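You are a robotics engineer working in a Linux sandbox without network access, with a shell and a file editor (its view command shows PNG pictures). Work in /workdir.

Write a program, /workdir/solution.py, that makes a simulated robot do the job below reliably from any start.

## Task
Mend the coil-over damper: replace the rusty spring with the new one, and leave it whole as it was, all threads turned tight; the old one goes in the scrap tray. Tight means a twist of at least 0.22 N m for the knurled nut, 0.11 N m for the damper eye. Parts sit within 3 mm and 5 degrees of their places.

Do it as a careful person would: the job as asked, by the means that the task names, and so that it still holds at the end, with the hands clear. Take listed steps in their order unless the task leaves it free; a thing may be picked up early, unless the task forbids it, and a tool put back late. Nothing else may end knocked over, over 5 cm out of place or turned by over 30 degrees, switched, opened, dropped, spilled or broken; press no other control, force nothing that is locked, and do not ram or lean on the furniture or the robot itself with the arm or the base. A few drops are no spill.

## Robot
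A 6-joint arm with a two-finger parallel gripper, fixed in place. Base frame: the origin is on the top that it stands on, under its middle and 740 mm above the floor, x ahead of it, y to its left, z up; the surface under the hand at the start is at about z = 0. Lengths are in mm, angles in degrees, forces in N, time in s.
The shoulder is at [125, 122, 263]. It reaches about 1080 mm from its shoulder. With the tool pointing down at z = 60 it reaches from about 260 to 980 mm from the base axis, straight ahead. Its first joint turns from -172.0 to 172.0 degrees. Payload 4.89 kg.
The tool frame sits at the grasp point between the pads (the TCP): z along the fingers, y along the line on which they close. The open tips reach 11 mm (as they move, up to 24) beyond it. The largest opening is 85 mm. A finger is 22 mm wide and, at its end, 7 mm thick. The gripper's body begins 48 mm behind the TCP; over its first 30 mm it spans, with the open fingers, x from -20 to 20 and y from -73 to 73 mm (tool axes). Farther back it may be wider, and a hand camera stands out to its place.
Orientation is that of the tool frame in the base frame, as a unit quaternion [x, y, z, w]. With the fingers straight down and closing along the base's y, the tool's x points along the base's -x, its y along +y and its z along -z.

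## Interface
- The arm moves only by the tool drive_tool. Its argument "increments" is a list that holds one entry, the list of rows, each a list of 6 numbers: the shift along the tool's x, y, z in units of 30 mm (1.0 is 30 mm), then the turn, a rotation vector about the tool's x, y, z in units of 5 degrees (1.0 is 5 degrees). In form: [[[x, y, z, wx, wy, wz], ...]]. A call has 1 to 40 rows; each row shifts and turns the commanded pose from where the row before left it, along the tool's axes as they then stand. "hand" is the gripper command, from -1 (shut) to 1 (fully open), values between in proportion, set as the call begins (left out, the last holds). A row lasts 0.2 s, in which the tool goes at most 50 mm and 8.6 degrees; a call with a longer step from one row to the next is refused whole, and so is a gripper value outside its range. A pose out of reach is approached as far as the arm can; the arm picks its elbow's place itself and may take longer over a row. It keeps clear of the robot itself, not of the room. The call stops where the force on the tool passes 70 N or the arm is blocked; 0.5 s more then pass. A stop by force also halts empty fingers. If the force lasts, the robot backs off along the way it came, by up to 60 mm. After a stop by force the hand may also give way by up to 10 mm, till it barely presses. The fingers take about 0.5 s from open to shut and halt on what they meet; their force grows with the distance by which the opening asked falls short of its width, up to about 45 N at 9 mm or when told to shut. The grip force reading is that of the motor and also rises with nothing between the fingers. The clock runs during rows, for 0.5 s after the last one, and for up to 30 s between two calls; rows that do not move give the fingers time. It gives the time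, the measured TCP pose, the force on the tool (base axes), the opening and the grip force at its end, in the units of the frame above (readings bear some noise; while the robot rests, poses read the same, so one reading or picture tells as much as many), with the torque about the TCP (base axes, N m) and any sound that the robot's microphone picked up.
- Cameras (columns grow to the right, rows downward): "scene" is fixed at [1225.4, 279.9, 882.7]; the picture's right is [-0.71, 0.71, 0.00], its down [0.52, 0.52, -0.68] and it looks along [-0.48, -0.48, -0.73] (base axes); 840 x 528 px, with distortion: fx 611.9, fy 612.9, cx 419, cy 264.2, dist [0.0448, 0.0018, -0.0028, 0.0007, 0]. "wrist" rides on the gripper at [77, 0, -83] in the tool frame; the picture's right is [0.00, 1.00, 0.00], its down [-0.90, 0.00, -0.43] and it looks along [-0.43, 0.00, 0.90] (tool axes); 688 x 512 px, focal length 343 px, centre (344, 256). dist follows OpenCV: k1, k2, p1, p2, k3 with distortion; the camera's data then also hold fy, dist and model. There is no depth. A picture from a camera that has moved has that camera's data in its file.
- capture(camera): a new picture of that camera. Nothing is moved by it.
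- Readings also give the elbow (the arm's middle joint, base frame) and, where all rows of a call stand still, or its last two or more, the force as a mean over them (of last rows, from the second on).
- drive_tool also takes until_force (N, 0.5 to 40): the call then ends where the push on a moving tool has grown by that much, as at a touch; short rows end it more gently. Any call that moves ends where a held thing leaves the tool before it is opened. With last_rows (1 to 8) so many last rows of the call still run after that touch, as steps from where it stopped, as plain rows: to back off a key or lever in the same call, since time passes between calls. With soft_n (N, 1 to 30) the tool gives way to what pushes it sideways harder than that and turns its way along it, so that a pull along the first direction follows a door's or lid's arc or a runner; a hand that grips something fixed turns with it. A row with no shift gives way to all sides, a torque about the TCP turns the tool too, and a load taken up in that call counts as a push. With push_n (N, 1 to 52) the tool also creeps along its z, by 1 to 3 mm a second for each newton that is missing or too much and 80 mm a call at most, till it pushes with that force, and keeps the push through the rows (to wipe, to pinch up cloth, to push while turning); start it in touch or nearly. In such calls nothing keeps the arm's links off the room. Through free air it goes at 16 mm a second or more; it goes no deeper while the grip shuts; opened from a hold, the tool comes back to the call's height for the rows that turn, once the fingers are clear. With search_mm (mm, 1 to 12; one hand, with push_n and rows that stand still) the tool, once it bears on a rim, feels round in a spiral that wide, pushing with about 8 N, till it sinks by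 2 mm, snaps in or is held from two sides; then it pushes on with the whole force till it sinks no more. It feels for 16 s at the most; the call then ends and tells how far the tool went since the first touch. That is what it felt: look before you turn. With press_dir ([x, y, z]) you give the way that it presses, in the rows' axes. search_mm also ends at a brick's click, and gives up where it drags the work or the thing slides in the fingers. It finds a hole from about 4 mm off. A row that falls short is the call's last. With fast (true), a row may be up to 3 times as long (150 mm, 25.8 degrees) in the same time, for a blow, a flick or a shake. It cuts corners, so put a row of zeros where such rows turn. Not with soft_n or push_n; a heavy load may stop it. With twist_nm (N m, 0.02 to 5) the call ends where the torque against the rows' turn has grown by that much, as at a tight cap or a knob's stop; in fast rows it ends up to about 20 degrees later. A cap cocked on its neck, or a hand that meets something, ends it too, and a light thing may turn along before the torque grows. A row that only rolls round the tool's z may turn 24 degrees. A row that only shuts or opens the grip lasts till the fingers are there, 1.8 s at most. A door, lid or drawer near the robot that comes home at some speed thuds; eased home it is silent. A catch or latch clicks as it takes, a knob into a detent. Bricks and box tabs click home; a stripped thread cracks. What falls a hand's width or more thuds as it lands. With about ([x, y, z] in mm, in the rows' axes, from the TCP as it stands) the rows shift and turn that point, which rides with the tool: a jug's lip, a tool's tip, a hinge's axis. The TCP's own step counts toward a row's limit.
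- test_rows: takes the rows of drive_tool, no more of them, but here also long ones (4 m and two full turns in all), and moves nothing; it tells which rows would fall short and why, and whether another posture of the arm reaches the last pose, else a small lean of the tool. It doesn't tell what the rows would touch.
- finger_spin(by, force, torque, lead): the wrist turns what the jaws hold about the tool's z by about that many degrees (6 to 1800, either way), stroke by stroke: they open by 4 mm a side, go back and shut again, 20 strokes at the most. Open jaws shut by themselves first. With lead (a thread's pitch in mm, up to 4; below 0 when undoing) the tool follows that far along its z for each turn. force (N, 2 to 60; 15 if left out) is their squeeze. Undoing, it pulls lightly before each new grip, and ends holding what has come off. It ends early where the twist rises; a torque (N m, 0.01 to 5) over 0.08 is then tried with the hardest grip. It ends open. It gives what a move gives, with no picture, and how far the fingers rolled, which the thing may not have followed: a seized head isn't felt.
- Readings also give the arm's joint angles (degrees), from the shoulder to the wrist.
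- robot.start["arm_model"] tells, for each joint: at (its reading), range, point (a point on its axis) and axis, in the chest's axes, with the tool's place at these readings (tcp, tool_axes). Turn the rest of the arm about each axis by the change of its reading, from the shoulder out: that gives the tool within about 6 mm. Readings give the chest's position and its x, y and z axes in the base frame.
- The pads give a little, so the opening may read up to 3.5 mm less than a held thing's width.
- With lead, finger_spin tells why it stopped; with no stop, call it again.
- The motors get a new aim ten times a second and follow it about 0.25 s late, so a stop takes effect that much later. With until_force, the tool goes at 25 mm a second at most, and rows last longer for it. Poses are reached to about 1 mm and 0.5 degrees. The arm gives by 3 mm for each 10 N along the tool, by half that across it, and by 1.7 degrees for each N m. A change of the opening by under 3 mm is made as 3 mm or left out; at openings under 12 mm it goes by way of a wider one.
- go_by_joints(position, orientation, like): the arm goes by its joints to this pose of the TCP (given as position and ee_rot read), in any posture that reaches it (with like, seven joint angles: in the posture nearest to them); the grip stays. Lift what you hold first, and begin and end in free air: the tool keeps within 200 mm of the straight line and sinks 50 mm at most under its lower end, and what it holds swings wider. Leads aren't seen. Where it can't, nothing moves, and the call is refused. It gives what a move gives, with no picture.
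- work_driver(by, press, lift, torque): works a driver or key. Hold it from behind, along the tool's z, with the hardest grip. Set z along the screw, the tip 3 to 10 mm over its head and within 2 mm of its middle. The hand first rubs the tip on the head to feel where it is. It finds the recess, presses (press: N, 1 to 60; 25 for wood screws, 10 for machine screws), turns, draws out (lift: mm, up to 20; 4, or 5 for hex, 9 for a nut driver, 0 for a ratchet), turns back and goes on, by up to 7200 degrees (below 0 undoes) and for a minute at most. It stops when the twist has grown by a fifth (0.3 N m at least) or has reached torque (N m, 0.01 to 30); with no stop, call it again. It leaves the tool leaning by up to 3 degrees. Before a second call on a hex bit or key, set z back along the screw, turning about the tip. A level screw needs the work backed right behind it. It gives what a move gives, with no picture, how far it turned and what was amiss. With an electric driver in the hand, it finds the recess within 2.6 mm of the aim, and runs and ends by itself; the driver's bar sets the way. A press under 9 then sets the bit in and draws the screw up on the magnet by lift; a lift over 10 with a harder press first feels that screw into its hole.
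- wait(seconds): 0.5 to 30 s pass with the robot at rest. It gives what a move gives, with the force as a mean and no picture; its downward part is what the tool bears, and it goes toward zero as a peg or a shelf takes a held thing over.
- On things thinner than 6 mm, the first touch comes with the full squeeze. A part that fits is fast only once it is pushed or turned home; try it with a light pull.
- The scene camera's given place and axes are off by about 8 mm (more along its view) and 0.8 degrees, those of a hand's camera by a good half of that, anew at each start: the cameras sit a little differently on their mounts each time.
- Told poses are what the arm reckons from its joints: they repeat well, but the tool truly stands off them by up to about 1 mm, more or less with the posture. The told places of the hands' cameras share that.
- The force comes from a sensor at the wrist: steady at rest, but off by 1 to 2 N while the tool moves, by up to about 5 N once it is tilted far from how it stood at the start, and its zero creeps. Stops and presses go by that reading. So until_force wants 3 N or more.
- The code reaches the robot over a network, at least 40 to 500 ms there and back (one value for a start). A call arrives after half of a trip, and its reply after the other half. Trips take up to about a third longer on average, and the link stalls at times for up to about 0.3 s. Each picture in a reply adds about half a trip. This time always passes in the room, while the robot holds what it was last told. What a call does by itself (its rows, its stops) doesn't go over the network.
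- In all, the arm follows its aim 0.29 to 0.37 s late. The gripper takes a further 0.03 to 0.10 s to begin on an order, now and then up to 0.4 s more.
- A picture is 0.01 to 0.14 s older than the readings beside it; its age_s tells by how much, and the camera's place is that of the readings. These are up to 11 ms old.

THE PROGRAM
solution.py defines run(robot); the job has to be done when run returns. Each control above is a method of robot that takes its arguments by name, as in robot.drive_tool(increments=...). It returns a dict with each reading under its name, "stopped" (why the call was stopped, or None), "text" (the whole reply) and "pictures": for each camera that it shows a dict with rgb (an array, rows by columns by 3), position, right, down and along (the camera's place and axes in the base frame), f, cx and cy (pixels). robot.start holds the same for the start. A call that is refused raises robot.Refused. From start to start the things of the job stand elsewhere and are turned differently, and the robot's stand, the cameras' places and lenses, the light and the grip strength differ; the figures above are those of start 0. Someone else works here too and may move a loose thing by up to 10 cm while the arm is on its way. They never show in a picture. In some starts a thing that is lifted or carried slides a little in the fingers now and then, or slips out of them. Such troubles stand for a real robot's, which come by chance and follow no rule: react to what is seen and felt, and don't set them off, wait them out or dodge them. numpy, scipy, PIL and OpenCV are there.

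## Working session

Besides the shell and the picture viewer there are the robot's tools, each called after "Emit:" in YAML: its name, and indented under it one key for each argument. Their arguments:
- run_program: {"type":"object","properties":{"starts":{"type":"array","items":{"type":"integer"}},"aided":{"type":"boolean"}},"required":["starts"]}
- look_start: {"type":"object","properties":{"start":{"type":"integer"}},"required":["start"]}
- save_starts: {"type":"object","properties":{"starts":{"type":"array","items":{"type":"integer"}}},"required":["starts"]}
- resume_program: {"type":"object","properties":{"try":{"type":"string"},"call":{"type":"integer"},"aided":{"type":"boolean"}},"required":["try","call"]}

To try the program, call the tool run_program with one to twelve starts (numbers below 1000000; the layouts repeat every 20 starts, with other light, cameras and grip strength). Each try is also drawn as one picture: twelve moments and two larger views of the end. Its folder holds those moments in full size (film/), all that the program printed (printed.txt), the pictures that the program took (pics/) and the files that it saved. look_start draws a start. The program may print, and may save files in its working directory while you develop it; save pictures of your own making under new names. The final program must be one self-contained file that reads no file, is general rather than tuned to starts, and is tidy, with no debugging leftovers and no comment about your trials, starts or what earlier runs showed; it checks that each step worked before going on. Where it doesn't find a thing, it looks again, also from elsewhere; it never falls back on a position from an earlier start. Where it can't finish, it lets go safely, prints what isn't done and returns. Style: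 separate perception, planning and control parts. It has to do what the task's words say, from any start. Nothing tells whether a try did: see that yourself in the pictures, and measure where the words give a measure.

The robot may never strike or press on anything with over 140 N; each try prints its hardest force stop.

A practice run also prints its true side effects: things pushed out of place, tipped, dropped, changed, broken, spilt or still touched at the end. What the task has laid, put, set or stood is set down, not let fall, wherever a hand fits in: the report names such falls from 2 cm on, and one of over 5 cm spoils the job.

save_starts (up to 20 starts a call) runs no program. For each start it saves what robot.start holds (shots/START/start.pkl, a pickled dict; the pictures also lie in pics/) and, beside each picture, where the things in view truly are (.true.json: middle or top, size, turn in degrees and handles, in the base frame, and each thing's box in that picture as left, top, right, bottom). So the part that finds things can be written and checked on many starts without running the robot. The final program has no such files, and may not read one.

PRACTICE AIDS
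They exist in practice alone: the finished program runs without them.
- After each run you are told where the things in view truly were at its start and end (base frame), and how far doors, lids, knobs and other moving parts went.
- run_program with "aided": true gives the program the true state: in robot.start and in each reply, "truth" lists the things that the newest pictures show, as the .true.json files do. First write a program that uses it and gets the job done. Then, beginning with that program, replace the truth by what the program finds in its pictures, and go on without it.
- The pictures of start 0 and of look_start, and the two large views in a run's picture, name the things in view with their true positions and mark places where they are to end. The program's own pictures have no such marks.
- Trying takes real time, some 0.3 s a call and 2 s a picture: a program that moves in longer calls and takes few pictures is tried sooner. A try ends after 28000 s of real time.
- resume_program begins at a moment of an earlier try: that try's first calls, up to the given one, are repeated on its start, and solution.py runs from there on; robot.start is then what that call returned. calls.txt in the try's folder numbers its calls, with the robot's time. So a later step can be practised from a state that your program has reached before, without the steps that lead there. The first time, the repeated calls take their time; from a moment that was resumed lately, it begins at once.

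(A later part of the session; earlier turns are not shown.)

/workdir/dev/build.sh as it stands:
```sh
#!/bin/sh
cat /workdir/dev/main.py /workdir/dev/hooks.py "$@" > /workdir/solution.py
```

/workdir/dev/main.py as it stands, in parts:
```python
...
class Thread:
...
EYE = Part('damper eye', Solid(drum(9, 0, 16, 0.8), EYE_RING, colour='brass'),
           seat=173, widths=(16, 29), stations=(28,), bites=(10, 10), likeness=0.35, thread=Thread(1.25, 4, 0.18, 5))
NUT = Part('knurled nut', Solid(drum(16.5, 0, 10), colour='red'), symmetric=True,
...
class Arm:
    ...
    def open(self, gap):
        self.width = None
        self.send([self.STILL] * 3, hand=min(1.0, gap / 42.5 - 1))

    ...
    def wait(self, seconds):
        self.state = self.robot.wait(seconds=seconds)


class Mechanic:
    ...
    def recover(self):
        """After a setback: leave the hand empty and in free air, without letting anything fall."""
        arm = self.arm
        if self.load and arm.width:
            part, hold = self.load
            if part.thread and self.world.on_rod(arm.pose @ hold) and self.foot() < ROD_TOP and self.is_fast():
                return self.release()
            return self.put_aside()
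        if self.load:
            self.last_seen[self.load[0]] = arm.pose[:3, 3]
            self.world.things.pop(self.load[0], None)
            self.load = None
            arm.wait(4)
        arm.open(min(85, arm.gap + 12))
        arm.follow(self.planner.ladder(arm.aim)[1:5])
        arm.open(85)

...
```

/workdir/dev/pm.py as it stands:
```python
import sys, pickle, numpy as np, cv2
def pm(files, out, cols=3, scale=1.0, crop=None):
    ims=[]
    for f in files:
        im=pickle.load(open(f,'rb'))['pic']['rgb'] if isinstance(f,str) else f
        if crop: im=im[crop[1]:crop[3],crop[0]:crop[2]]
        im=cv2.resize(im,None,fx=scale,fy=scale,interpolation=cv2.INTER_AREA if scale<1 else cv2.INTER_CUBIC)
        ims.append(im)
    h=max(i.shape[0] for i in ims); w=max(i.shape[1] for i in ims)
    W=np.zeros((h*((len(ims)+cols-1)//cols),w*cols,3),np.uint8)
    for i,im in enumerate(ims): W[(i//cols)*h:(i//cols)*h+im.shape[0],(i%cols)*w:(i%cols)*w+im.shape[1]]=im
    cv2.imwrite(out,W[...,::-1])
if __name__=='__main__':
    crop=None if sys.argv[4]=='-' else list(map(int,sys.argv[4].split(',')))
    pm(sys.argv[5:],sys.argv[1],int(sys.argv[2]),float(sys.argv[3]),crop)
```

View /workdir/runs/026_start89/film.png

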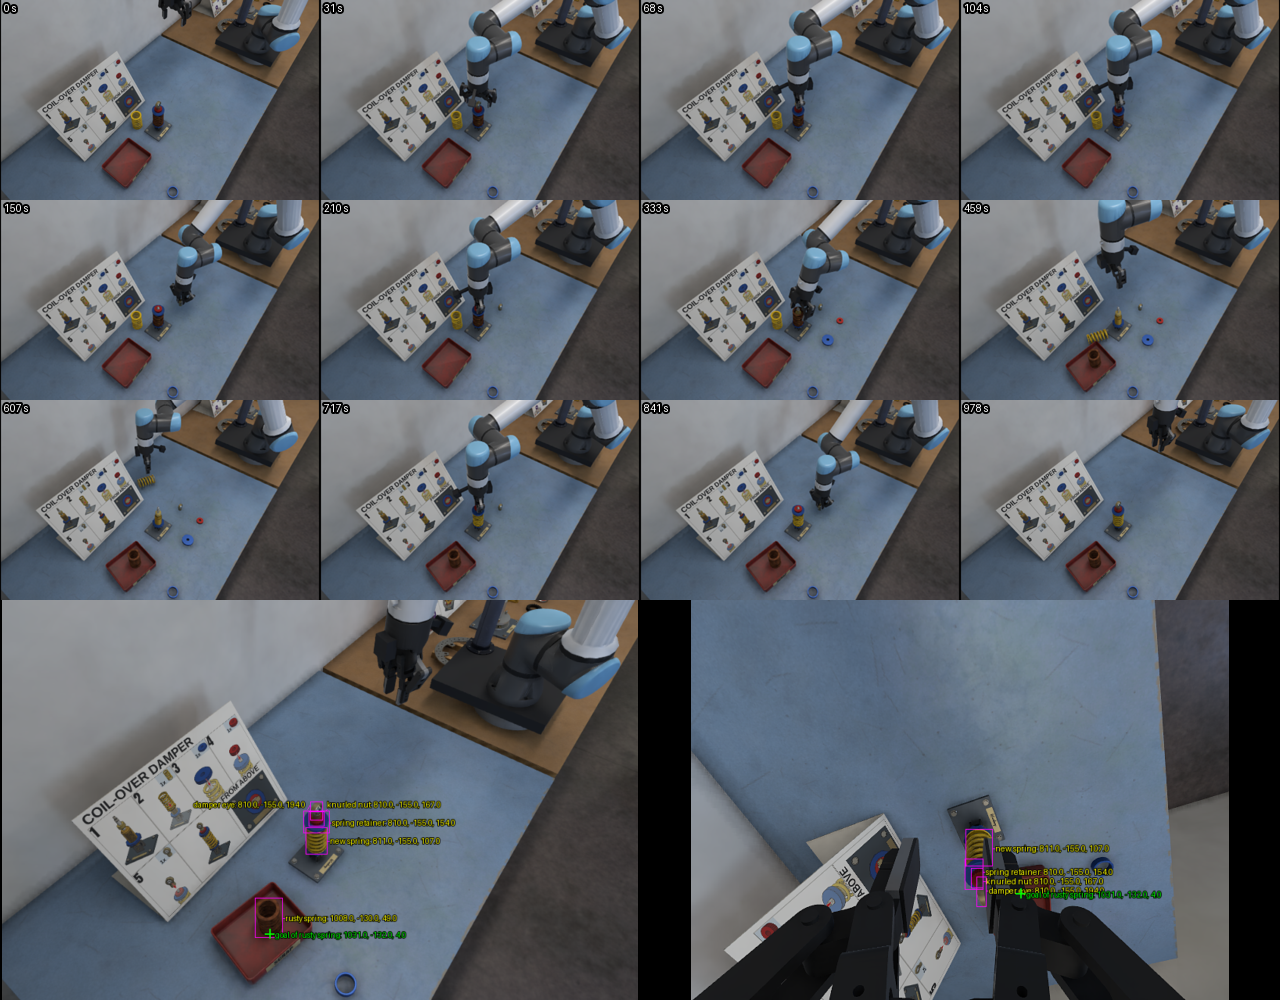

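View /workdir/runs/026_start80/film.png

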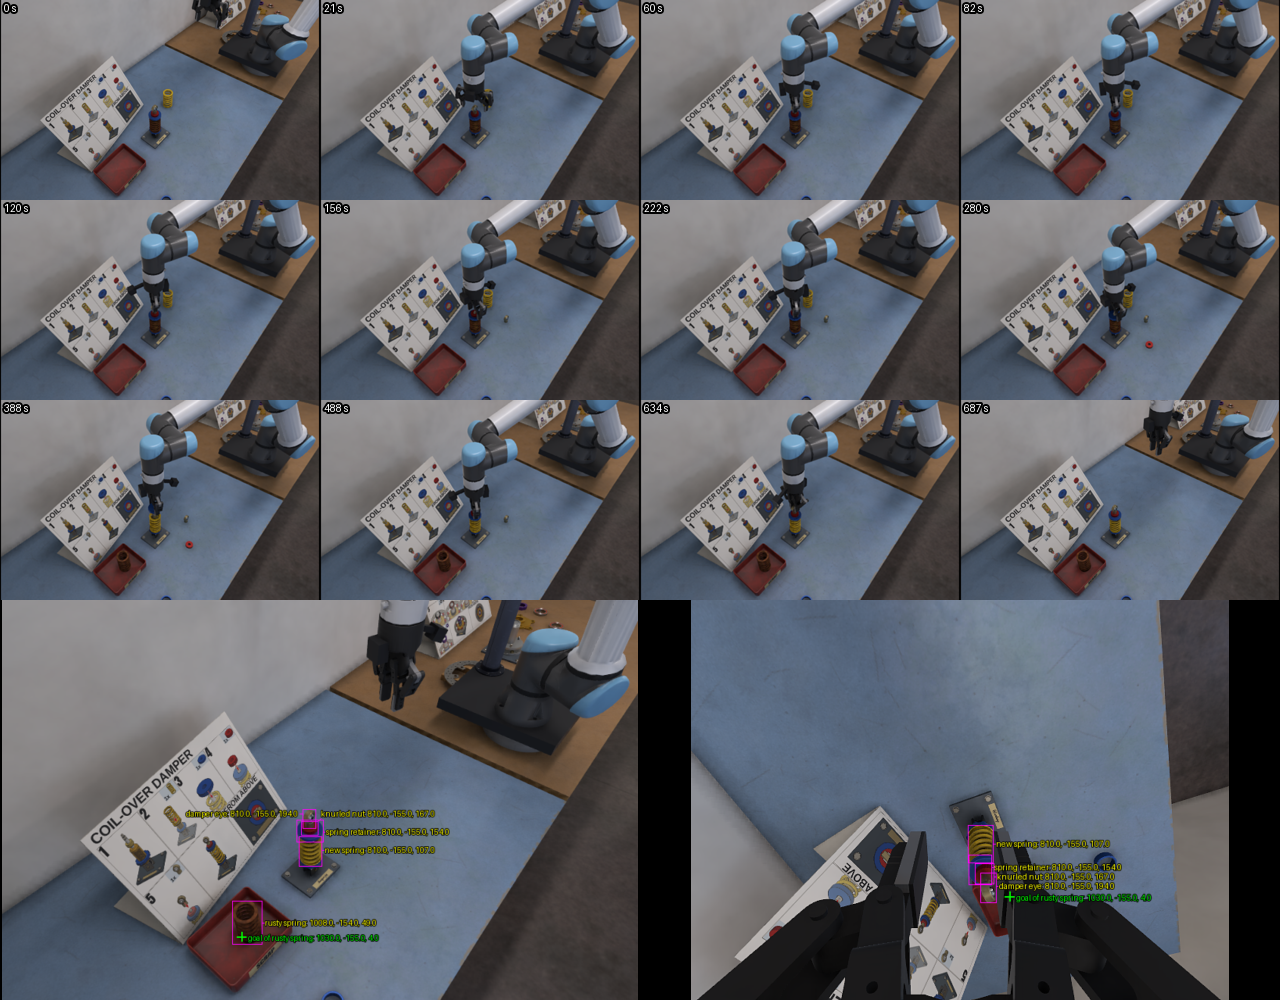

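```bash
cd /workdir && python3 - <<'E'
p='dev/main.py'; s=open(p).read()
old='Thread(1.25, 4, 0.18, 5)'; assert old in s; s=s.replace(old,'Thread(1.25, 4, 0.18, 6)')
old='            arm.wait(4)\n'; assert old in s; s=s.replace(old,'            arm.wait(4)     # a fallen part has to come to rest before it is looked for\n')
open(p,'w').write(s)
E
cp dev/main.py solution.py && cp dev/main.py dev/main_v9.py && python3 -c "import solution" && md5sum solution.py && awk 'length>120' solution.py | wc -l
```

```text
a9f725f5d10049a22d01ba0e169c2a48  solution.py
0
```

Emit:
run_program:
  starts: [91,92,93,94,95,96,97,98,99,100,101,102]
  aided: false

```text
start 91: the program ran to its end; ended at 774 s after 392 calls; force stops 0; side effects: none; picture: runs/027_start91/film.png
truly, at the start (base frame, mm): new spring middle [747.0, -263.0, 45.0], turned 128.0 degrees; spring retainer middle [810.0, -155.0, 154.0], turned 180.0 degrees; knurled nut middle [810.0, -155.0, 167.0], turned -180.0 degrees; damper eye middle [810.0, -155.0, 194.0], turned 180.0 degrees; rusty spring middle [810.0, -155.0, 107.0], turned 180.0 degrees; scrap tray top [1030.0, -155.0, 4.0], turned 180.0 degrees
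truly, at the end (base frame, mm): new spring middle [810.0, -155.0, 107.0], turned 128.0 degrees; spring retainer middle [810.0, -155.0, 154.0], turned 165.0 degrees; knurled nut middle [810.0, -155.0, 167.0], turned -59.0 degrees; damper eye middle [810.0, -155.0, 194.0], turned -178.0 degrees; rusty spring middle [1007.0, -154.0, 49.0], turned -179.0 degrees
The damper is mended and the rusty spring is scrapped.

start 92: the program ran to its end; ended at 722 s after 423 calls; force stops 0; side effects: none; picture: runs/027_start92/film.png
truly, at the start (base frame, mm): new spring middle [790.0, -37.0, 45.0], turned 141.0 degrees; spring retainer middle [760.0, -155.0, 154.0], turned 180.0 degrees; knurled nut middle [760.0, -155.0, 167.0], turned -180.0 degrees; damper eye middle [760.0, -155.0, 194.0], turned 180.0 degrees; rusty spring middle [760.0, -155.0, 107.0], turned 180.0 degrees; scrap tray top [980.0, -155.0, 4.0], turned 180.0 degrees; leaflet middle [638.0, -373.0, 133.0], turned 171.0 degrees
truly, at the end (base frame, mm): new spring middle [761.0, -154.0, 107.0], turned 45.0 degrees; spring retainer middle [760.0, -155.0, 154.0], turned 174.0 degrees; knurled nut middle [760.0, -155.0, 167.0], turned -83.0 degrees; damper eye middle [760.0, -155.0, 194.0], turned -179.0 degrees; rusty spring middle [981.0, -155.0, 49.0], turned -180.0 degrees; leaflet middle [638.0, -373.0, 133.0], turned 171.0 degrees
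Setback: the part slipped out of the fingers.
Setback: the part slipped out of the fingers.
The damper is mended and the rusty spring is scrapped.

start 93: the program ran to its end; ended at 688 s after 390 calls; force stops 0; side effects: none; picture: runs/027_start93/film.png
truly, at the start (base frame, mm): new spring middle [660.0, -103.0, 45.0], turned -126.0 degrees; spring retainer middle [810.0, -155.0, 154.0], turned 180.0 degrees; knurled nut middle [810.0, -155.0, 167.0], turned 180.0 degrees; damper eye middle [810.0, -155.0, 194.0], turned 180.0 degrees; rusty spring middle [810.0, -155.0, 107.0], turned 180.0 degrees; scrap tray top [1030.0, -155.0, 4.0], turned 180.0 degrees
truly, at the end (base frame, mm): new spring middle [810.0, -156.0, 107.0], turned -140.0 degrees; spring retainer middle [810.0, -156.0, 154.0], turned 165.0 degrees; knurled nut middle [810.0, -155.0, 167.0], turned -78.0 degrees; damper eye middle [810.0, -155.0, 194.0], turned 180.0 degrees; rusty spring middle [1006.0, -156.0, 49.0], turned -179.0 degrees
The damper is mended and the rusty spring is scrapped.

start 94: the program ran to its end; ended at 704 s after 392 calls; force stops 0; side effects: none; picture: runs/027_start94/film.png
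truly, at the start (base frame, mm): new spring middle [667.0, -92.0, 45.0], turned 84.0 degrees; spring retainer middle [760.0, -155.0, 154.0], turned 180.0 degrees; knurled nut middle [760.0, -155.0, 167.0], turned -180.0 degrees; damper eye middle [760.0, -155.0, 194.0], turned 180.0 degrees; rusty spring middle [760.0, -155.0, 107.0], turned 180.0 degrees; scrap tray top [980.0, -155.0, 4.0], turned 180.0 degrees
truly, at the end (base frame, mm): new spring middle [761.0, -156.0, 107.0], turned 67.0 degrees; spring retainer middle [760.0, -155.0, 154.0], turned 164.0 degrees; knurled nut middle [760.0, -155.0, 167.0], turned -86.0 degrees; damper eye middle [760.0, -155.0, 194.0], turned 179.0 degrees; rusty spring middle [982.0, -156.0, 49.0], turned -180.0 degrees
The damper is mended and the rusty spring is scrapped.

start 95: the program ran to its end; ended at 786 s after 385 calls; force stops 0; side effects: none; picture: runs/027_start95/film.png
truly, at the start (base frame, mm): new spring middle [890.0, -174.0, 45.0], turned 108.0 degrees; spring retainer middle [810.0, -155.0, 154.0], turned 180.0 degrees; knurled nut middle [810.0, -155.0, 167.0], turned 180.0 degrees; damper eye middle [810.0, -155.0, 194.0], turned 180.0 degrees; rusty spring middle [810.0, -155.0, 107.0], turned 180.0 degrees; scrap tray top [1030.0, -155.0, 4.0], turned 180.0 degrees
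truly, at the end (base frame, mm): new spring middle [809.0, -156.0, 107.0], turned 137.0 degrees; spring retainer middle [810.0, -155.0, 154.0], turned 165.0 degrees; knurled nut middle [810.0, -155.0, 167.0], turned -83.0 degrees; damper eye middle [810.0, -155.0, 194.0], turned -178.0 degrees; rusty spring middle [1007.0, -154.0, 49.0], turned -180.0 degrees; leaflet middle [734.0, -404.0, 133.0], turned -161.0 degrees
The damper is mended and the rusty spring is scrapped.

start 96: the program ran to its end; ended at 710 s after 392 calls; force stops 0; side effects: none; picture: runs/027_start96/film.png
truly, at the start (base frame, mm): new spring middle [722.0, -128.0, 45.0], turned -168.0 degrees; spring retainer middle [810.0, -155.0, 154.0], turned 180.0 degrees; knurled nut middle [810.0, -155.0, 167.0], turned 180.0 degrees; damper eye middle [810.0, -155.0, 194.0], turned 180.0 degrees; rusty spring middle [810.0, -155.0, 107.0], turned 180.0 degrees; scrap tray top [1030.0, -155.0, 4.0], turned 180.0 degrees
truly, at the end (base frame, mm): new spring middle [810.0, -156.0, 107.0], turned -170.0 degrees; spring retainer middle [810.0, -155.0, 154.0], turned 165.0 degrees; knurled nut middle [810.0, -155.0, 167.0], turned -61.0 degrees; damper eye middle [810.0, -155.0, 194.0], turned 180.0 degrees; rusty spring middle [1007.0, -156.0, 49.0], turned 179.0 degrees; scrap tray top [1030.0, -155.0, 4.0], turned 180.0 degrees; leaflet middle [720.0, -403.0, 133.0], turned -179.0 degrees
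The damper is mended and the rusty spring is scrapped.

start 97: the program ran to its end; ended at 704 s after 406 calls; force stops 0; side effects: none; picture: runs/027_start97/film.png
truly, at the start (base frame, mm): new spring middle [317.0, -496.0, 45.0], turned -144.0 degrees; spring retainer middle [463.0, -682.0, 154.0], turned 135.0 degrees; knurled nut middle [463.0, -682.0, 167.0], turned 135.0 degrees; damper eye middle [463.0, -682.0, 194.0], turned 135.0 degrees; rusty spring middle [463.0, -682.0, 107.0], turned 135.0 degrees; scrap tray top [619.0, -838.0, 4.0], turned 135.0 degrees
truly, at the end (base frame, mm): new spring middle [462.0, -683.0, 107.0], turned -156.0 degrees; spring retainer middle [463.0, -682.0, 154.0], turned -180.0 degrees; knurled nut middle [463.0, -682.0, 167.0], turned -123.0 degrees; damper eye middle [463.0, -682.0, 194.0], turned 135.0 degrees; rusty spring middle [619.0, -838.0, 49.0], turned -179.0 degrees
Setback: the part slipped out of the fingers.
The damper is mended and the rusty spring is scrapped.

start 98: the program ran to its end; ended at 696 s after 392 calls; force stops 0; side effects: none; picture: runs/027_start98/film.png
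truly, at the start (base frame, mm): new spring middle [760.0, -32.0, 45.0], turned -16.0 degrees; spring retainer middle [810.0, -205.0, 154.0], turned 180.0 degrees; knurled nut middle [810.0, -205.0, 167.0], turned -180.0 degrees; damper eye middle [810.0, -205.0, 194.0], turned 180.0 degrees; rusty spring middle [810.0, -205.0, 107.0], turned 180.0 degrees; scrap tray top [1030.0, -205.0, 4.0], turned 180.0 degrees
truly, at the end (base frame, mm): new spring middle [810.0, -206.0, 107.0], turned -31.0 degrees; spring retainer middle [810.0, -205.0, 154.0], turned 155.0 degrees; knurled nut middle [810.0, -205.0, 167.0], turned -57.0 degrees; damper eye middle [810.0, -205.0, 194.0], turned -179.0 degrees; rusty spring middle [1005.0, -206.0, 49.0], turned -165.0 degrees; scrap tray top [1030.0, -205.0, 4.0], turned -180.0 degrees
The damper is mended and the rusty spring is scrapped.

start 99: the program ran to its end; ended at 687 s after 392 calls; force stops 0; side effects: none; picture: runs/027_start99/film.png
truly, at the start (base frame, mm): new spring middle [814.0, -69.0, 45.0], turned -93.0 degrees; spring retainer middle [760.0, -255.0, 154.0], turned 180.0 degrees; knurled nut middle [760.0, -255.0, 167.0], turned -180.0 degrees; damper eye middle [760.0, -255.0, 194.0], turned 180.0 degrees; rusty spring middle [760.0, -255.0, 107.0], turned 180.0 degrees; scrap tray top [980.0, -255.0, 4.0], turned 180.0 degrees
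truly, at the end (base frame, mm): new spring middle [761.0, -255.0, 107.0], turned -108.0 degrees; spring retainer middle [760.0, -255.0, 154.0], turned -172.0 degrees; knurled nut middle [760.0, -255.0, 167.0], turned -38.0 degrees; damper eye middle [760.0, -255.0, 194.0], turned 179.0 degrees; rusty spring middle [980.0, -256.0, 49.0], turned -180.0 degrees
The damper is mended and the rusty spring is scrapped.

start 100: the program ran to its end; ended at 817 s after 388 calls; force stops 0; side effects: none; picture: runs/027_start100/film.png
truly, at the start (base frame, mm): new spring middle [620.0, -234.0, 45.0], turned -122.0 degrees; spring retainer middle [810.0, -155.0, 154.0], turned 180.0 degrees; knurled nut middle [810.0, -155.0, 167.0], turned 180.0 degrees; damper eye middle [810.0, -155.0, 194.0], turned 180.0 degrees; rusty spring middle [810.0, -155.0, 107.0], turned 180.0 degrees; scrap tray top [1030.0, -155.0, 4.0], turned 180.0 degrees
truly, at the end (base frame, mm): new spring middle [809.0, -155.0, 107.0], turned -128.0 degrees; spring retainer middle [809.0, -155.0, 154.0], turned 164.0 degrees; knurled nut middle [810.0, -155.0, 167.0], turned -24.0 degrees; damper eye middle [810.0, -155.0, 194.0], turned -177.0 degrees; rusty spring middle [1007.0, -154.0, 49.0], turned -180.0 degrees; scrap tray top [1030.0, -155.0, 4.0], turned 180.0 degrees
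Setback: the part slipped out of the fingers.
The damper is mended and the rusty spring is scrapped.

start 101: the program ran to its end; ended at 791 s after 394 calls; force stops 0; side effects: none; picture: runs/027_start101/film.png
truly, at the start (base frame, mm): new spring middle [873.0, -232.0, 45.0], turned 87.0 degrees; spring retainer middle [810.0, -155.0, 154.0], turned 180.0 degrees; knurled nut middle [810.0, -155.0, 167.0], turned 180.0 degrees; damper eye middle [810.0, -155.0, 194.0], turned 180.0 degrees; rusty spring middle [810.0, -155.0, 107.0], turned 180.0 degrees; scrap tray top [1030.0, -155.0, 4.0], turned 180.0 degrees
truly, at the end (base frame, mm): new spring middle [809.0, -155.0, 107.0], turned 56.0 degrees; spring retainer middle [810.0, -155.0, 154.0], turned 165.0 degrees; knurled nut middle [810.0, -155.0, 167.0], turned -88.0 degrees; damper eye middle [810.0, -155.0, 194.0], turned -179.0 degrees; rusty spring middle [1007.0, -154.0, 49.0], turned -179.0 degrees
The damper is mended and the rusty spring is scrapped.

start 102: the program ran to its end; ended at 716 s after 411 calls; force stops 0; side effects: none; picture: runs/027_start102/film.png
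truly, at the start (base frame, mm): new spring middle [726.0, -62.0, 45.0], turned -7.0 degrees; spring retainer middle [810.0, -155.0, 154.0], turned 180.0 degrees; knurled nut middle [810.0, -155.0, 167.0], turned 180.0 degrees; damper eye middle [810.0, -155.0, 194.0], turned 180.0 degrees; rusty spring middle [810.0, -155.0, 107.0], turned 180.0 degrees; scrap tray top [1030.0, -155.0, 4.0], turned 180.0 degrees
truly, at the end (base frame, mm): new spring middle [811.0, -156.0, 107.0], turned -22.0 degrees; spring retainer middle [810.0, -155.0, 154.0], turned -176.0 degrees; knurled nut middle [810.0, -155.0, 167.0], turned -24.0 degrees; damper eye middle [810.0, -155.0, 194.0], turned 179.0 degrees; rusty spring middle [1006.0, -156.0, 49.0], turned -179.0 degrees; scrap tray top [1030.0, -155.0, 4.0], turned -180.0 degrees
Setback: the part slipped out of the fingers.
The damper is mended and the rusty spring is scrapped.
```

Emit:
run_program:
  starts: [103,104,105,106,107,108,109,110,111,112,113,114]
  aided: false

```text
start 103: the program ran to its end; ended at 814 s after 394 calls; force stops 0; side effects: none; picture: runs/028_start103/film.png
truly, at the start (base frame, mm): new spring middle [688.0, -204.0, 45.0], turned 62.0 degrees; spring retainer middle [810.0, -205.0, 154.0], turned 180.0 degrees; knurled nut middle [810.0, -205.0, 167.0], turned 180.0 degrees; damper eye middle [810.0, -205.0, 194.0], turned 180.0 degrees; rusty spring middle [810.0, -205.0, 107.0], turned 180.0 degrees; scrap tray top [1030.0, -205.0, 4.0], turned 180.0 degrees
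truly, at the end (base frame, mm): new spring middle [811.0, -205.0, 107.0], turned 69.0 degrees; spring retainer middle [810.0, -205.0, 154.0], turned 164.0 degrees; knurled nut middle [810.0, -205.0, 167.0], turned -59.0 degrees; damper eye middle [810.0, -205.0, 194.0], turned 179.0 degrees; rusty spring middle [1032.0, -204.0, 49.0], turned -135.0 degrees
The damper is mended and the rusty spring is scrapped.

start 104: the program ran to its end; ended at 699 s after 392 calls; force stops 0; side effects: none; picture: runs/028_start104/film.png
truly, at the start (base frame, mm): new spring middle [574.0, -364.0, 45.0], turned 57.0 degrees; spring retainer middle [760.0, -155.0, 154.0], turned 180.0 degrees; knurled nut middle [760.0, -155.0, 167.0], turned 180.0 degrees; damper eye middle [760.0, -155.0, 194.0], turned 180.0 degrees; rusty spring middle [760.0, -155.0, 107.0], turned 180.0 degrees; scrap tray top [980.0, -155.0, 4.0], turned 180.0 degrees
truly, at the end (base frame, mm): new spring middle [760.0, -155.0, 107.0], turned 63.0 degrees; spring retainer middle [760.0, -155.0, 154.0], turned 165.0 degrees; knurled nut middle [760.0, -155.0, 167.0], turned -80.0 degrees; damper eye middle [760.0, -155.0, 194.0], turned 179.0 degrees; rusty spring middle [983.0, -155.0, 49.0], turned 180.0 degrees
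The damper is mended and the rusty spring is scrapped.

start 105: the program ran to its end; ended at 221 s after 103 calls; force stops 0; side effects: none; picture: runs/028_start105/film.png
truly, at the start (base frame, mm): new spring middle [680.0, -186.0, 45.0], turned 88.0 degrees; spring retainer middle [810.0, -155.0, 154.0], turned 180.0 degrees; knurled nut middle [810.0, -155.0, 167.0], turned 180.0 degrees; damper eye middle [810.0, -155.0, 194.0], turned 180.0 degrees; rusty spring middle [810.0, -155.0, 107.0], turned 180.0 degrees; scrap tray top [1030.0, -155.0, 4.0], turned 180.0 degrees
truly, at the end (base frame, mm): new spring middle [680.0, -186.0, 45.0], turned 88.0 degrees; spring retainer middle [810.0, -155.0, 154.0], turned 180.0 degrees; knurled nut middle [810.0, -155.0, 167.0], turned 180.0 degrees; damper eye middle [661.0, -59.0, 21.0], turned 155.0 degrees; rusty spring middle [810.0, -155.0, 107.0], turned 180.0 degrees; scrap tray top [1030.0, -155.0, 4.0], turned 180.0 degrees
Setback: the damper eye has slid too far in the fingers.
Setback: something is in the way on the bench.
Setback: something is in the way on the bench.
Setback: something is in the way on the bench.
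Setback: something is in the way on the bench.
Setback: something is in the way on the bench.
Setback: something is in the way on the bench.
Setback: something is in the way on the bench.
Setback: something is in the way on the bench.
Setback: something is in the way on the bench.
Setback: something is in the way on the bench.
Setback: something is in the way on the bench.
Setback: something is in the way on the bench.
Setback: something is in the way on the bench.
Setback: something is in the way on the bench.
Setback: something is in the way on the bench.
Setback: something is in the way on the bench.
Setback: something is in the way on the bench.
Setback: something is in the way on the bench.
Setback: something is in the way on the bench.
Not done: take off the damper eye; take off the knurled nut; take off the spring retainer; put the rusty spring in the scrap tray; fit the new spring; fit the spring retainer; fit the knurled nut; fit the damper eye.

start 106: the program ran to its end; ended at 731 s after 424 calls; force stops 0; side effects: none; picture: runs/028_start106/film.png
truly, at the start (base frame, mm): new spring middle [652.0, -124.0, 45.0], turned 157.0 degrees; spring retainer middle [810.0, -155.0, 154.0], turned 180.0 degrees; knurled nut middle [810.0, -155.0, 167.0], turned -180.0 degrees; damper eye middle [810.0, -155.0, 194.0], turned 180.0 degrees; rusty spring middle [810.0, -155.0, 107.0], turned 180.0 degrees; scrap tray top [1030.0, -155.0, 4.0], turned 180.0 degrees
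truly, at the end (base frame, mm): new spring middle [810.0, -154.0, 107.0], turned 142.0 degrees; spring retainer middle [810.0, -155.0, 154.0], turned -152.0 degrees; knurled nut middle [810.0, -155.0, 167.0], turned -86.0 degrees; damper eye middle [810.0, -155.0, 194.0], turned 178.0 degrees; rusty spring middle [1007.0, -155.0, 49.0], turned -180.0 degrees
Setback: the part slipped out of the fingers.
The damper is mended and the rusty spring is scrapped.

start 107: the program ran to its end; ended at 695 s after 397 calls; force stops 0; side effects: none; picture: runs/028_start107/film.png
truly, at the start (base frame, mm): new spring middle [631.0, -202.0, 45.0], turned 86.0 degrees; spring retainer middle [760.0, -155.0, 154.0], turned 180.0 degrees; knurled nut middle [760.0, -155.0, 167.0], turned 180.0 degrees; damper eye middle [760.0, -155.0, 194.0], turned 180.0 degrees; rusty spring middle [760.0, -155.0, 107.0], turned 180.0 degrees; scrap tray top [980.0, -155.0, 4.0], turned 180.0 degrees
truly, at the end (base frame, mm): new spring middle [761.0, -154.0, 107.0], turned 76.0 degrees; spring retainer middle [760.0, -155.0, 154.0], turned 165.0 degrees; knurled nut middle [760.0, -155.0, 167.0], turned -58.0 degrees; damper eye middle [760.0, -155.0, 194.0], turned 1.0 degrees; rusty spring middle [983.0, -154.0, 49.0], turned -179.0 degrees
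The damper is mended and the rusty spring is scrapped.

start 108: the program ran to its end; ended at 679 s after 389 calls; force stops 0; side effects: none; picture: runs/028_start108/film.png
truly, at the start (base frame, mm): new spring middle [265.0, -485.0, 45.0], turned -49.0 degrees; spring retainer middle [463.0, -682.0, 154.0], turned 135.0 degrees; knurled nut middle [463.0, -682.0, 167.0], turned 135.0 degrees; damper eye middle [463.0, -682.0, 194.0], turned 135.0 degrees; rusty spring middle [463.0, -682.0, 107.0], turned 135.0 degrees; scrap tray top [619.0, -838.0, 4.0], turned 135.0 degrees
truly, at the end (base frame, mm): new spring middle [463.0, -683.0, 107.0], turned -61.0 degrees; spring retainer middle [463.0, -682.0, 154.0], turned 75.0 degrees; knurled nut middle [463.0, -682.0, 167.0], turned -159.0 degrees; damper eye middle [463.0, -682.0, 194.0], turned 136.0 degrees; rusty spring middle [620.0, -837.0, 49.0], turned 165.0 degrees
The damper is mended and the rusty spring is scrapped.

start 109: the program ran to its end; ended at 772 s after 389 calls; force stops 0; side effects: none; picture: runs/028_start109/film.png
truly, at the start (base frame, mm): new spring middle [856.0, -249.0, 45.0], turned -123.0 degrees; spring retainer middle [810.0, -155.0, 154.0], turned 180.0 degrees; knurled nut middle [810.0, -155.0, 167.0], turned 180.0 degrees; damper eye middle [810.0, -155.0, 194.0], turned 180.0 degrees; rusty spring middle [810.0, -155.0, 107.0], turned 180.0 degrees; scrap tray top [1030.0, -155.0, 4.0], turned 180.0 degrees
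truly, at the end (base frame, mm): new spring middle [811.0, -155.0, 107.0], turned -138.0 degrees; spring retainer middle [810.0, -155.0, 154.0], turned 165.0 degrees; knurled nut middle [810.0, -155.0, 167.0], turned -79.0 degrees; damper eye middle [810.0, -155.0, 194.0], turned -180.0 degrees; rusty spring middle [1009.0, -158.0, 49.0], turned -180.0 degrees; scrap tray top [1030.0, -155.0, 4.0], turned 180.0 degrees
The damper is mended and the rusty spring is scrapped.

start 110: the program ran to its end; ended at 697 s after 404 calls; force stops 0; side effects: none; picture: runs/028_start110/film.png
truly, at the start (base frame, mm): new spring middle [602.0, -58.0, 45.0], turned 106.0 degrees; spring retainer middle [810.0, -155.0, 154.0], turned 180.0 degrees; knurled nut middle [810.0, -155.0, 167.0], turned -180.0 degrees; damper eye middle [810.0, -155.0, 194.0], turned 180.0 degrees; rusty spring middle [810.0, -155.0, 107.0], turned 180.0 degrees; scrap tray top [1030.0, -155.0, 4.0], turned 180.0 degrees
truly, at the end (base frame, mm): new spring middle [809.0, -155.0, 107.0], turned 94.0 degrees; spring retainer middle [810.0, -155.0, 154.0], turned 165.0 degrees; knurled nut middle [810.0, -155.0, 167.0], turned -73.0 degrees; damper eye middle [810.0, -155.0, 194.0], turned -179.0 degrees; rusty spring middle [1008.0, -154.0, 49.0], turned 180.0 degrees; scrap tray top [1030.0, -155.0, 4.0], turned -180.0 degrees
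The damper is mended and the rusty spring is scrapped.

start 111: the program ran to its end; ended at 804 s after 393 calls; force stops 0; side effects: none; picture: runs/028_start111/film.png
truly, at the start (base frame, mm): new spring middle [747.0, -263.0, 45.0], turned 128.0 degrees; spring retainer middle [810.0, -155.0, 154.0], turned 180.0 degrees; knurled nut middle [810.0, -155.0, 167.0], turned 180.0 degrees; damper eye middle [810.0, -155.0, 194.0], turned 180.0 degrees; rusty spring middle [810.0, -155.0, 107.0], turned 180.0 degrees; scrap tray top [1030.0, -155.0, 4.0], turned 180.0 degrees
truly, at the end (base frame, mm): new spring middle [811.0, -155.0, 107.0], turned 128.0 degrees; spring retainer middle [810.0, -155.0, 154.0], turned 165.0 degrees; knurled nut middle [810.0, -155.0, 167.0], turned -59.0 degrees; damper eye middle [810.0, -155.0, 194.0], turned 179.0 degrees; rusty spring middle [1005.0, -155.0, 49.0], turned 180.0 degrees; scrap tray top [1030.0, -155.0, 4.0], turned 180.0 degrees
The damper is mended and the rusty spring is scrapped.

start 112: the program ran to its end; ended at 876 s after 407 calls; force stops 0; side effects: none; picture: runs/028_start112/film.png
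truly, at the start (base frame, mm): new spring middle [790.0, -37.0, 45.0], turned 141.0 degrees; spring retainer middle [760.0, -155.0, 154.0], turned 180.0 degrees; knurled nut middle [760.0, -155.0, 167.0], turned -180.0 degrees; damper eye middle [760.0, -155.0, 194.0], turned 180.0 degrees; rusty spring middle [760.0, -155.0, 107.0], turned 180.0 degrees; scrap tray top [980.0, -155.0, 4.0], turned 180.0 degrees; leaflet middle [638.0, -373.0, 133.0], turned 171.0 degrees
truly, at the end (base frame, mm): new spring middle [761.0, -156.0, 107.0], turned 125.0 degrees; spring retainer middle [760.0, -155.0, 154.0], turned 178.0 degrees; knurled nut middle [760.0, -155.0, 167.0], turned -62.0 degrees; damper eye middle [760.0, -155.0, 194.0], turned -179.0 degrees; rusty spring middle [982.0, -157.0, 49.0], turned 180.0 degrees; leaflet middle [638.0, -373.0, 133.0], turned 171.0 degrees
Setback: the part slipped out of the fingers.
The damper is mended and the rusty spring is scrapped.

start 113: the program ran to its end; ended at 779 s after 393 calls; force stops 0; side effects: none; picture: runs/028_start113/film.png
truly, at the start (base frame, mm): new spring middle [660.0, -103.0, 45.0], turned -126.0 degrees; spring retainer middle [810.0, -155.0, 154.0], turned 180.0 degrees; knurled nut middle [810.0, -155.0, 167.0], turned -180.0 degrees; damper eye middle [810.0, -155.0, 194.0], turned 180.0 degrees; rusty spring middle [810.0, -155.0, 107.0], turned 180.0 degrees; scrap tray top [1030.0, -155.0, 4.0], turned 180.0 degrees
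truly, at the end (base frame, mm): new spring middle [809.0, -154.0, 107.0], turned -141.0 degrees; spring retainer middle [810.0, -155.0, 154.0], turned 165.0 degrees; knurled nut middle [810.0, -155.0, 167.0], turned -59.0 degrees; damper eye middle [810.0, -155.0, 194.0], turned 179.0 degrees; rusty spring middle [1006.0, -154.0, 49.0], turned -179.0 degrees; scrap tray top [1030.0, -155.0, 4.0], turned -180.0 degrees
The damper is mended and the rusty spring is scrapped.

start 114: the program ran to its end; ended at 699 s after 392 calls; force stops 0; side effects: none; picture: runs/028_start114/film.png
truly, at the start (base frame, mm): new spring middle [667.0, -92.0, 45.0], turned 84.0 degrees; spring retainer middle [760.0, -155.0, 154.0], turned 180.0 degrees; knurled nut middle [760.0, -155.0, 167.0], turned 180.0 degrees; damper eye middle [760.0, -155.0, 194.0], turned 180.0 degrees; rusty spring middle [760.0, -155.0, 107.0], turned 180.0 degrees; scrap tray top [980.0, -155.0, 4.0], turned 180.0 degrees
truly, at the end (base frame, mm): new spring middle [761.0, -155.0, 107.0], turned 71.0 degrees; spring retainer middle [760.0, -155.0, 154.0], turned 165.0 degrees; knurled nut middle [760.0, -155.0, 167.0], turned -83.0 degrees; damper eye middle [760.0, -155.0, 194.0], turned 179.0 degrees; rusty spring middle [985.0, -157.0, 49.0], turned 180.0 degrees
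The damper is mended and the rusty spring is scrapped.
```

```bash
cd /workdir && md5sum solution.py dev/main.py && ls runs/028_start105 runs/028_start105/pics && sed -n 70,110p runs/028_start105/calls.txt | cut -c1-200
```

```text
a9f725f5d10049a22d01ba0e169c2a48  solution.py
a9f725f5d10049a22d01ba0e169c2a48  dev/main.py
runs/028_start105:
calls.txt
film
film.png
pics
printed.txt
solution.py

runs/028_start105/pics:
000_scene.json
000_scene.png
000_wrist.json
000_wrist.png
001_scene.json
001_scene.png
003_wrist.json
003_wrist.png
006_wrist.json
006_wrist.png
009_wrist.json
009_wrist.png
012_wrist.json
012_wrist.png
014_wrist.json
014_wrist.png
017_wrist.json
017_wrist.png
019_wrist.json
019_wrist.png
022_wrist.json
022_wrist.png
101_wrist.json
101_wrist.png
70 147.7 s drive_tool
71 149.4 s drive_tool
72 152.0 s drive_tool
73 153.4 s drive_tool
74 155.6 s drive_tool
75 158.2 s drive_tool
76 160.0 s drive_tool
77 161.6 s drive_tool
78 161.9 s capture
79 168.5 s drive_tool
80 172.1 s drive_tool
81 178.9 s drive_tool
82 180.6 s drive_tool
83 182.5 s drive_tool
84 184.6 s drive_tool
85 186.7 s drive_tool
86 188.4 s drive_tool
87 190.2 s drive_tool
88 191.8 s drive_tool
89 193.6 s drive_tool
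90 195.7 s drive_tool
91 197.9 s drive_tool
92 199.6 s drive_tool
93 201.2 s drive_tool
94 202.7 s drive_tool
95 204.4 s drive_tool
96 206.0 s drive_tool
97 207.7 s drive_tool
98 209.3 s drive_tool
99 210.9 s drive_tool
100 213.3 s drive_tool
101 215.1 s drive_tool
102 216.5 s drive_tool
103 220.6 s drive_tool
```

View /workdir/runs/028_start105/film.png

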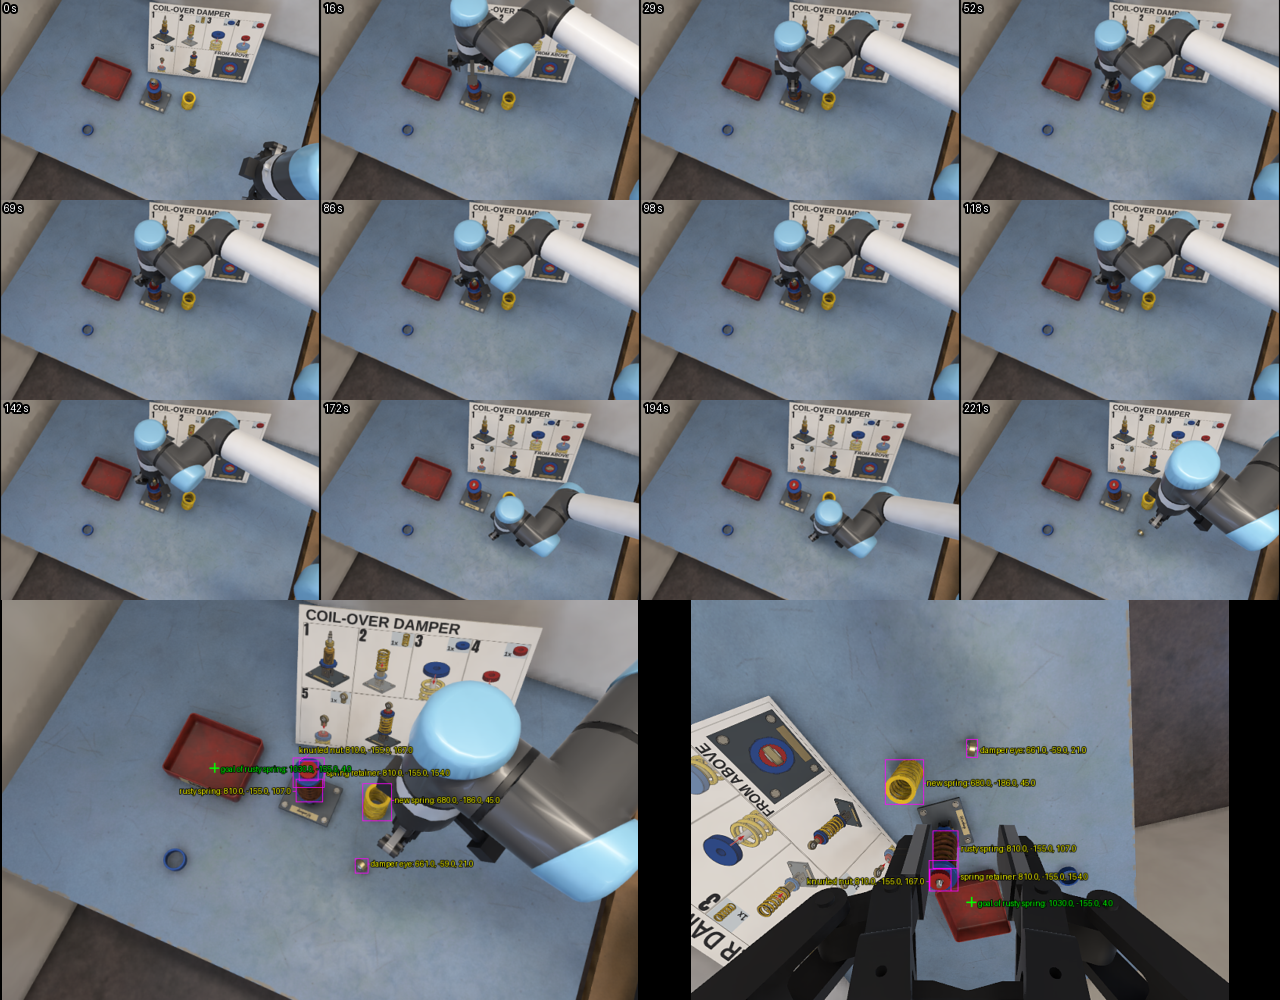

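```bash
cd /workdir && sh dev/build.sh && python3 -c "import ast;ast.parse(open('/workdir/solution.py').read())"
```

```text
(no output)
```

Emit:
run_program:
  starts: [105]
  aided: true

```text
start 105: the program ran to its end; ended at 803 s after 391 calls; force stops 0; side effects: none; picture: runs/029_start105/film.png
truly, at the start (base frame, mm): new spring middle [680.0, -186.0, 45.0], turned 88.0 degrees; spring retainer middle [810.0, -155.0, 154.0], turned 180.0 degrees; knurled nut middle [810.0, -155.0, 167.0], turned 180.0 degrees; damper eye middle [810.0, -155.0, 194.0], turned 180.0 degrees; rusty spring middle [810.0, -155.0, 107.0], turned 180.0 degrees; scrap tray top [1030.0, -155.0, 4.0], turned 180.0 degrees
truly, at the end (base frame, mm): new spring middle [810.0, -155.0, 107.0], turned 90.0 degrees; spring retainer middle [810.0, -155.0, 154.0], turned -180.0 degrees; knurled nut middle [810.0, -155.0, 167.0], turned -80.0 degrees; damper eye middle [810.0, -155.0, 194.0], turned -179.0 degrees; rusty spring middle [1005.0, -157.0, 49.0], turned -180.0 degrees; leaflet middle [712.0, -404.0, 133.0], turned -165.0 degrees
The damper is mended and the rusty spring is scrapped.
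```

```bash
cd /workdir && cp dev/main.py solution.py && cat runs/028_start105/pics/101_wrist.json; grep -n capture runs/028_start105/calls.txt; cat dev/t8.py; cat dev/t20.py; grep -n "measure_hold\|check_hold" runs/029_start105/log.txt | head -6
```

```text
{"position": [868.7, -205.0, 321.8], "right": [-0.637, -0.7708, 0.0041], "down": [-0.6947, 0.5764, 0.4305], "along": [-0.3342, 0.2713, -0.9026], "f": 342.6, "cx": 344.0, "cy": 256.0, "age_s": 0.041}1:1 0.2 s capture
3:3 5.3 s capture
5:5 8.4 s capture
7:7 16.1 s capture
9:9 22.4 s capture
11:11 25.5 s capture
13:13 29.6 s capture
15:15 33.8 s capture
17:17 37.9 s capture
78:78 161.9 s capture
import sys,pickle,glob,time
sys.path.insert(0,'dev')
from main import *
PARTS={p.name:p for p in (EYE,NUT,RETAINER,OLD_SPRING,NEW_SPRING)}
def load(f,hide=False):
    d=pickle.load(open(f,'rb')); st=d['state']
    tool=frame(st['position'],Rotation.from_quat(st['ee_rot']).as_rotvec(degrees=True))
    sc=[(fingers(round(min(85,st['finger_gap']))),tool)]
    if hide and d['load']: sc.append((PARTS[d['load'][0]].solid,tool@d['load'][1]))
    return d,tool,View(d['pic'],sc,d['mount']),{t['name']:t for t in d['truth'] or []}
if __name__=='__main__':
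  for r in sys.argv[1:]:
    for f in sorted(glob.glob(f'runs/{r}/v*.pkl')):
        d,tool,v,T=load(f)
        if not d['load']: continue
        part=PARTS[d['load'][0]]; t=time.time(); h=measure_hold(v,part,tool,d['load'][1])
        tr=T.get(part.name)
        out=f"{f[5:]} {part.name} err {np.round(apply(tool@h,part.solid.middle)-tr['centre'],1)} tilt {tilt(tool@h):.1f}/{tr.get('tilt')} {time.time()-t:.2f}"
        if part is OLD_SPRING and 'scrap tray' in T:
            d['load']=(part.name,h); v=View(d['pic'],v.screens+[(part.solid,tool@h)],d['mount'])
            p=find_tray([v],d['things']['tray'][:3,3],140,[])
            out+=f" z {tool[2,3]:.0f} tray {None if p is None else np.round(p[:2,3]-T['scrap tray'].get('top',T['scrap tray'].get('centre'))[:2])}"
        print(out)
import sys; sys.path.insert(0,'dev')
from t8 import *
from pm import pm
ims=[]
for f in sys.argv[1:]:
    d,tool,v,T=load(f); part=PARTS[d['load'][0]]; h=measure_hold(v,part,tool,d['load'][1])
    im=cv2.resize(d['pic']['rgb'],None,fx=4,fy=4,interpolation=cv2.INTER_CUBIC)
    pts,px,n=outline(v,part.solid,tool@h,[])
    for p in px: cv2.circle(im,tuple(((p+0.5)*4).astype(int)),1,(255,0,255),-1)
    sh=cv2.resize((v.share(part.solid.colour)*255).astype(np.uint8),None,fx=4,fy=4)
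    ims+= [im[760:1400,1080:1680], np.dstack([sh]*3)[760:1400,1080:1680]]
    print(f,h[:3,3].round(1),tilt(tool@h),T.get(part.name))
pm(ims[0::2]+ims[1::2],'/tmp/a.png',len(sys.argv)-1,0.8)
101:  measure_hold(damper eye) -> <[0.5, 0.1, 42.2] yaw 0 lean [-0.0, -0.0]> [0.0s]
102:  check_hold(damper eye) -> None [0.0s] TRUE [810.0, -156.0, 218.0] yaw -40.0 tilt 0 err [0.0, 0.4, -0.0]
107:  measure_hold(damper eye) -> <[0.1, 0.0, 42.6] yaw 0 lean [-0.0, -0.0]> [0.0s]
108:  check_hold(damper eye) -> None [0.0s] TRUE [650.0, -55.0, 63.0] yaw -180.0 tilt 0 err [0.5, 0.2, -0.3]
111:  measure_hold(damper eye) -> <[0.3, 0.0, 43.0] yaw 0 lean [-0.0, 0.0]> [0.0s]
112:  check_hold(damper eye) -> None [0.0s] TRUE [649.0, -55.0, 39.0] yaw -180.0 tilt 0 err [0.5, -0.2, -1.0]
```

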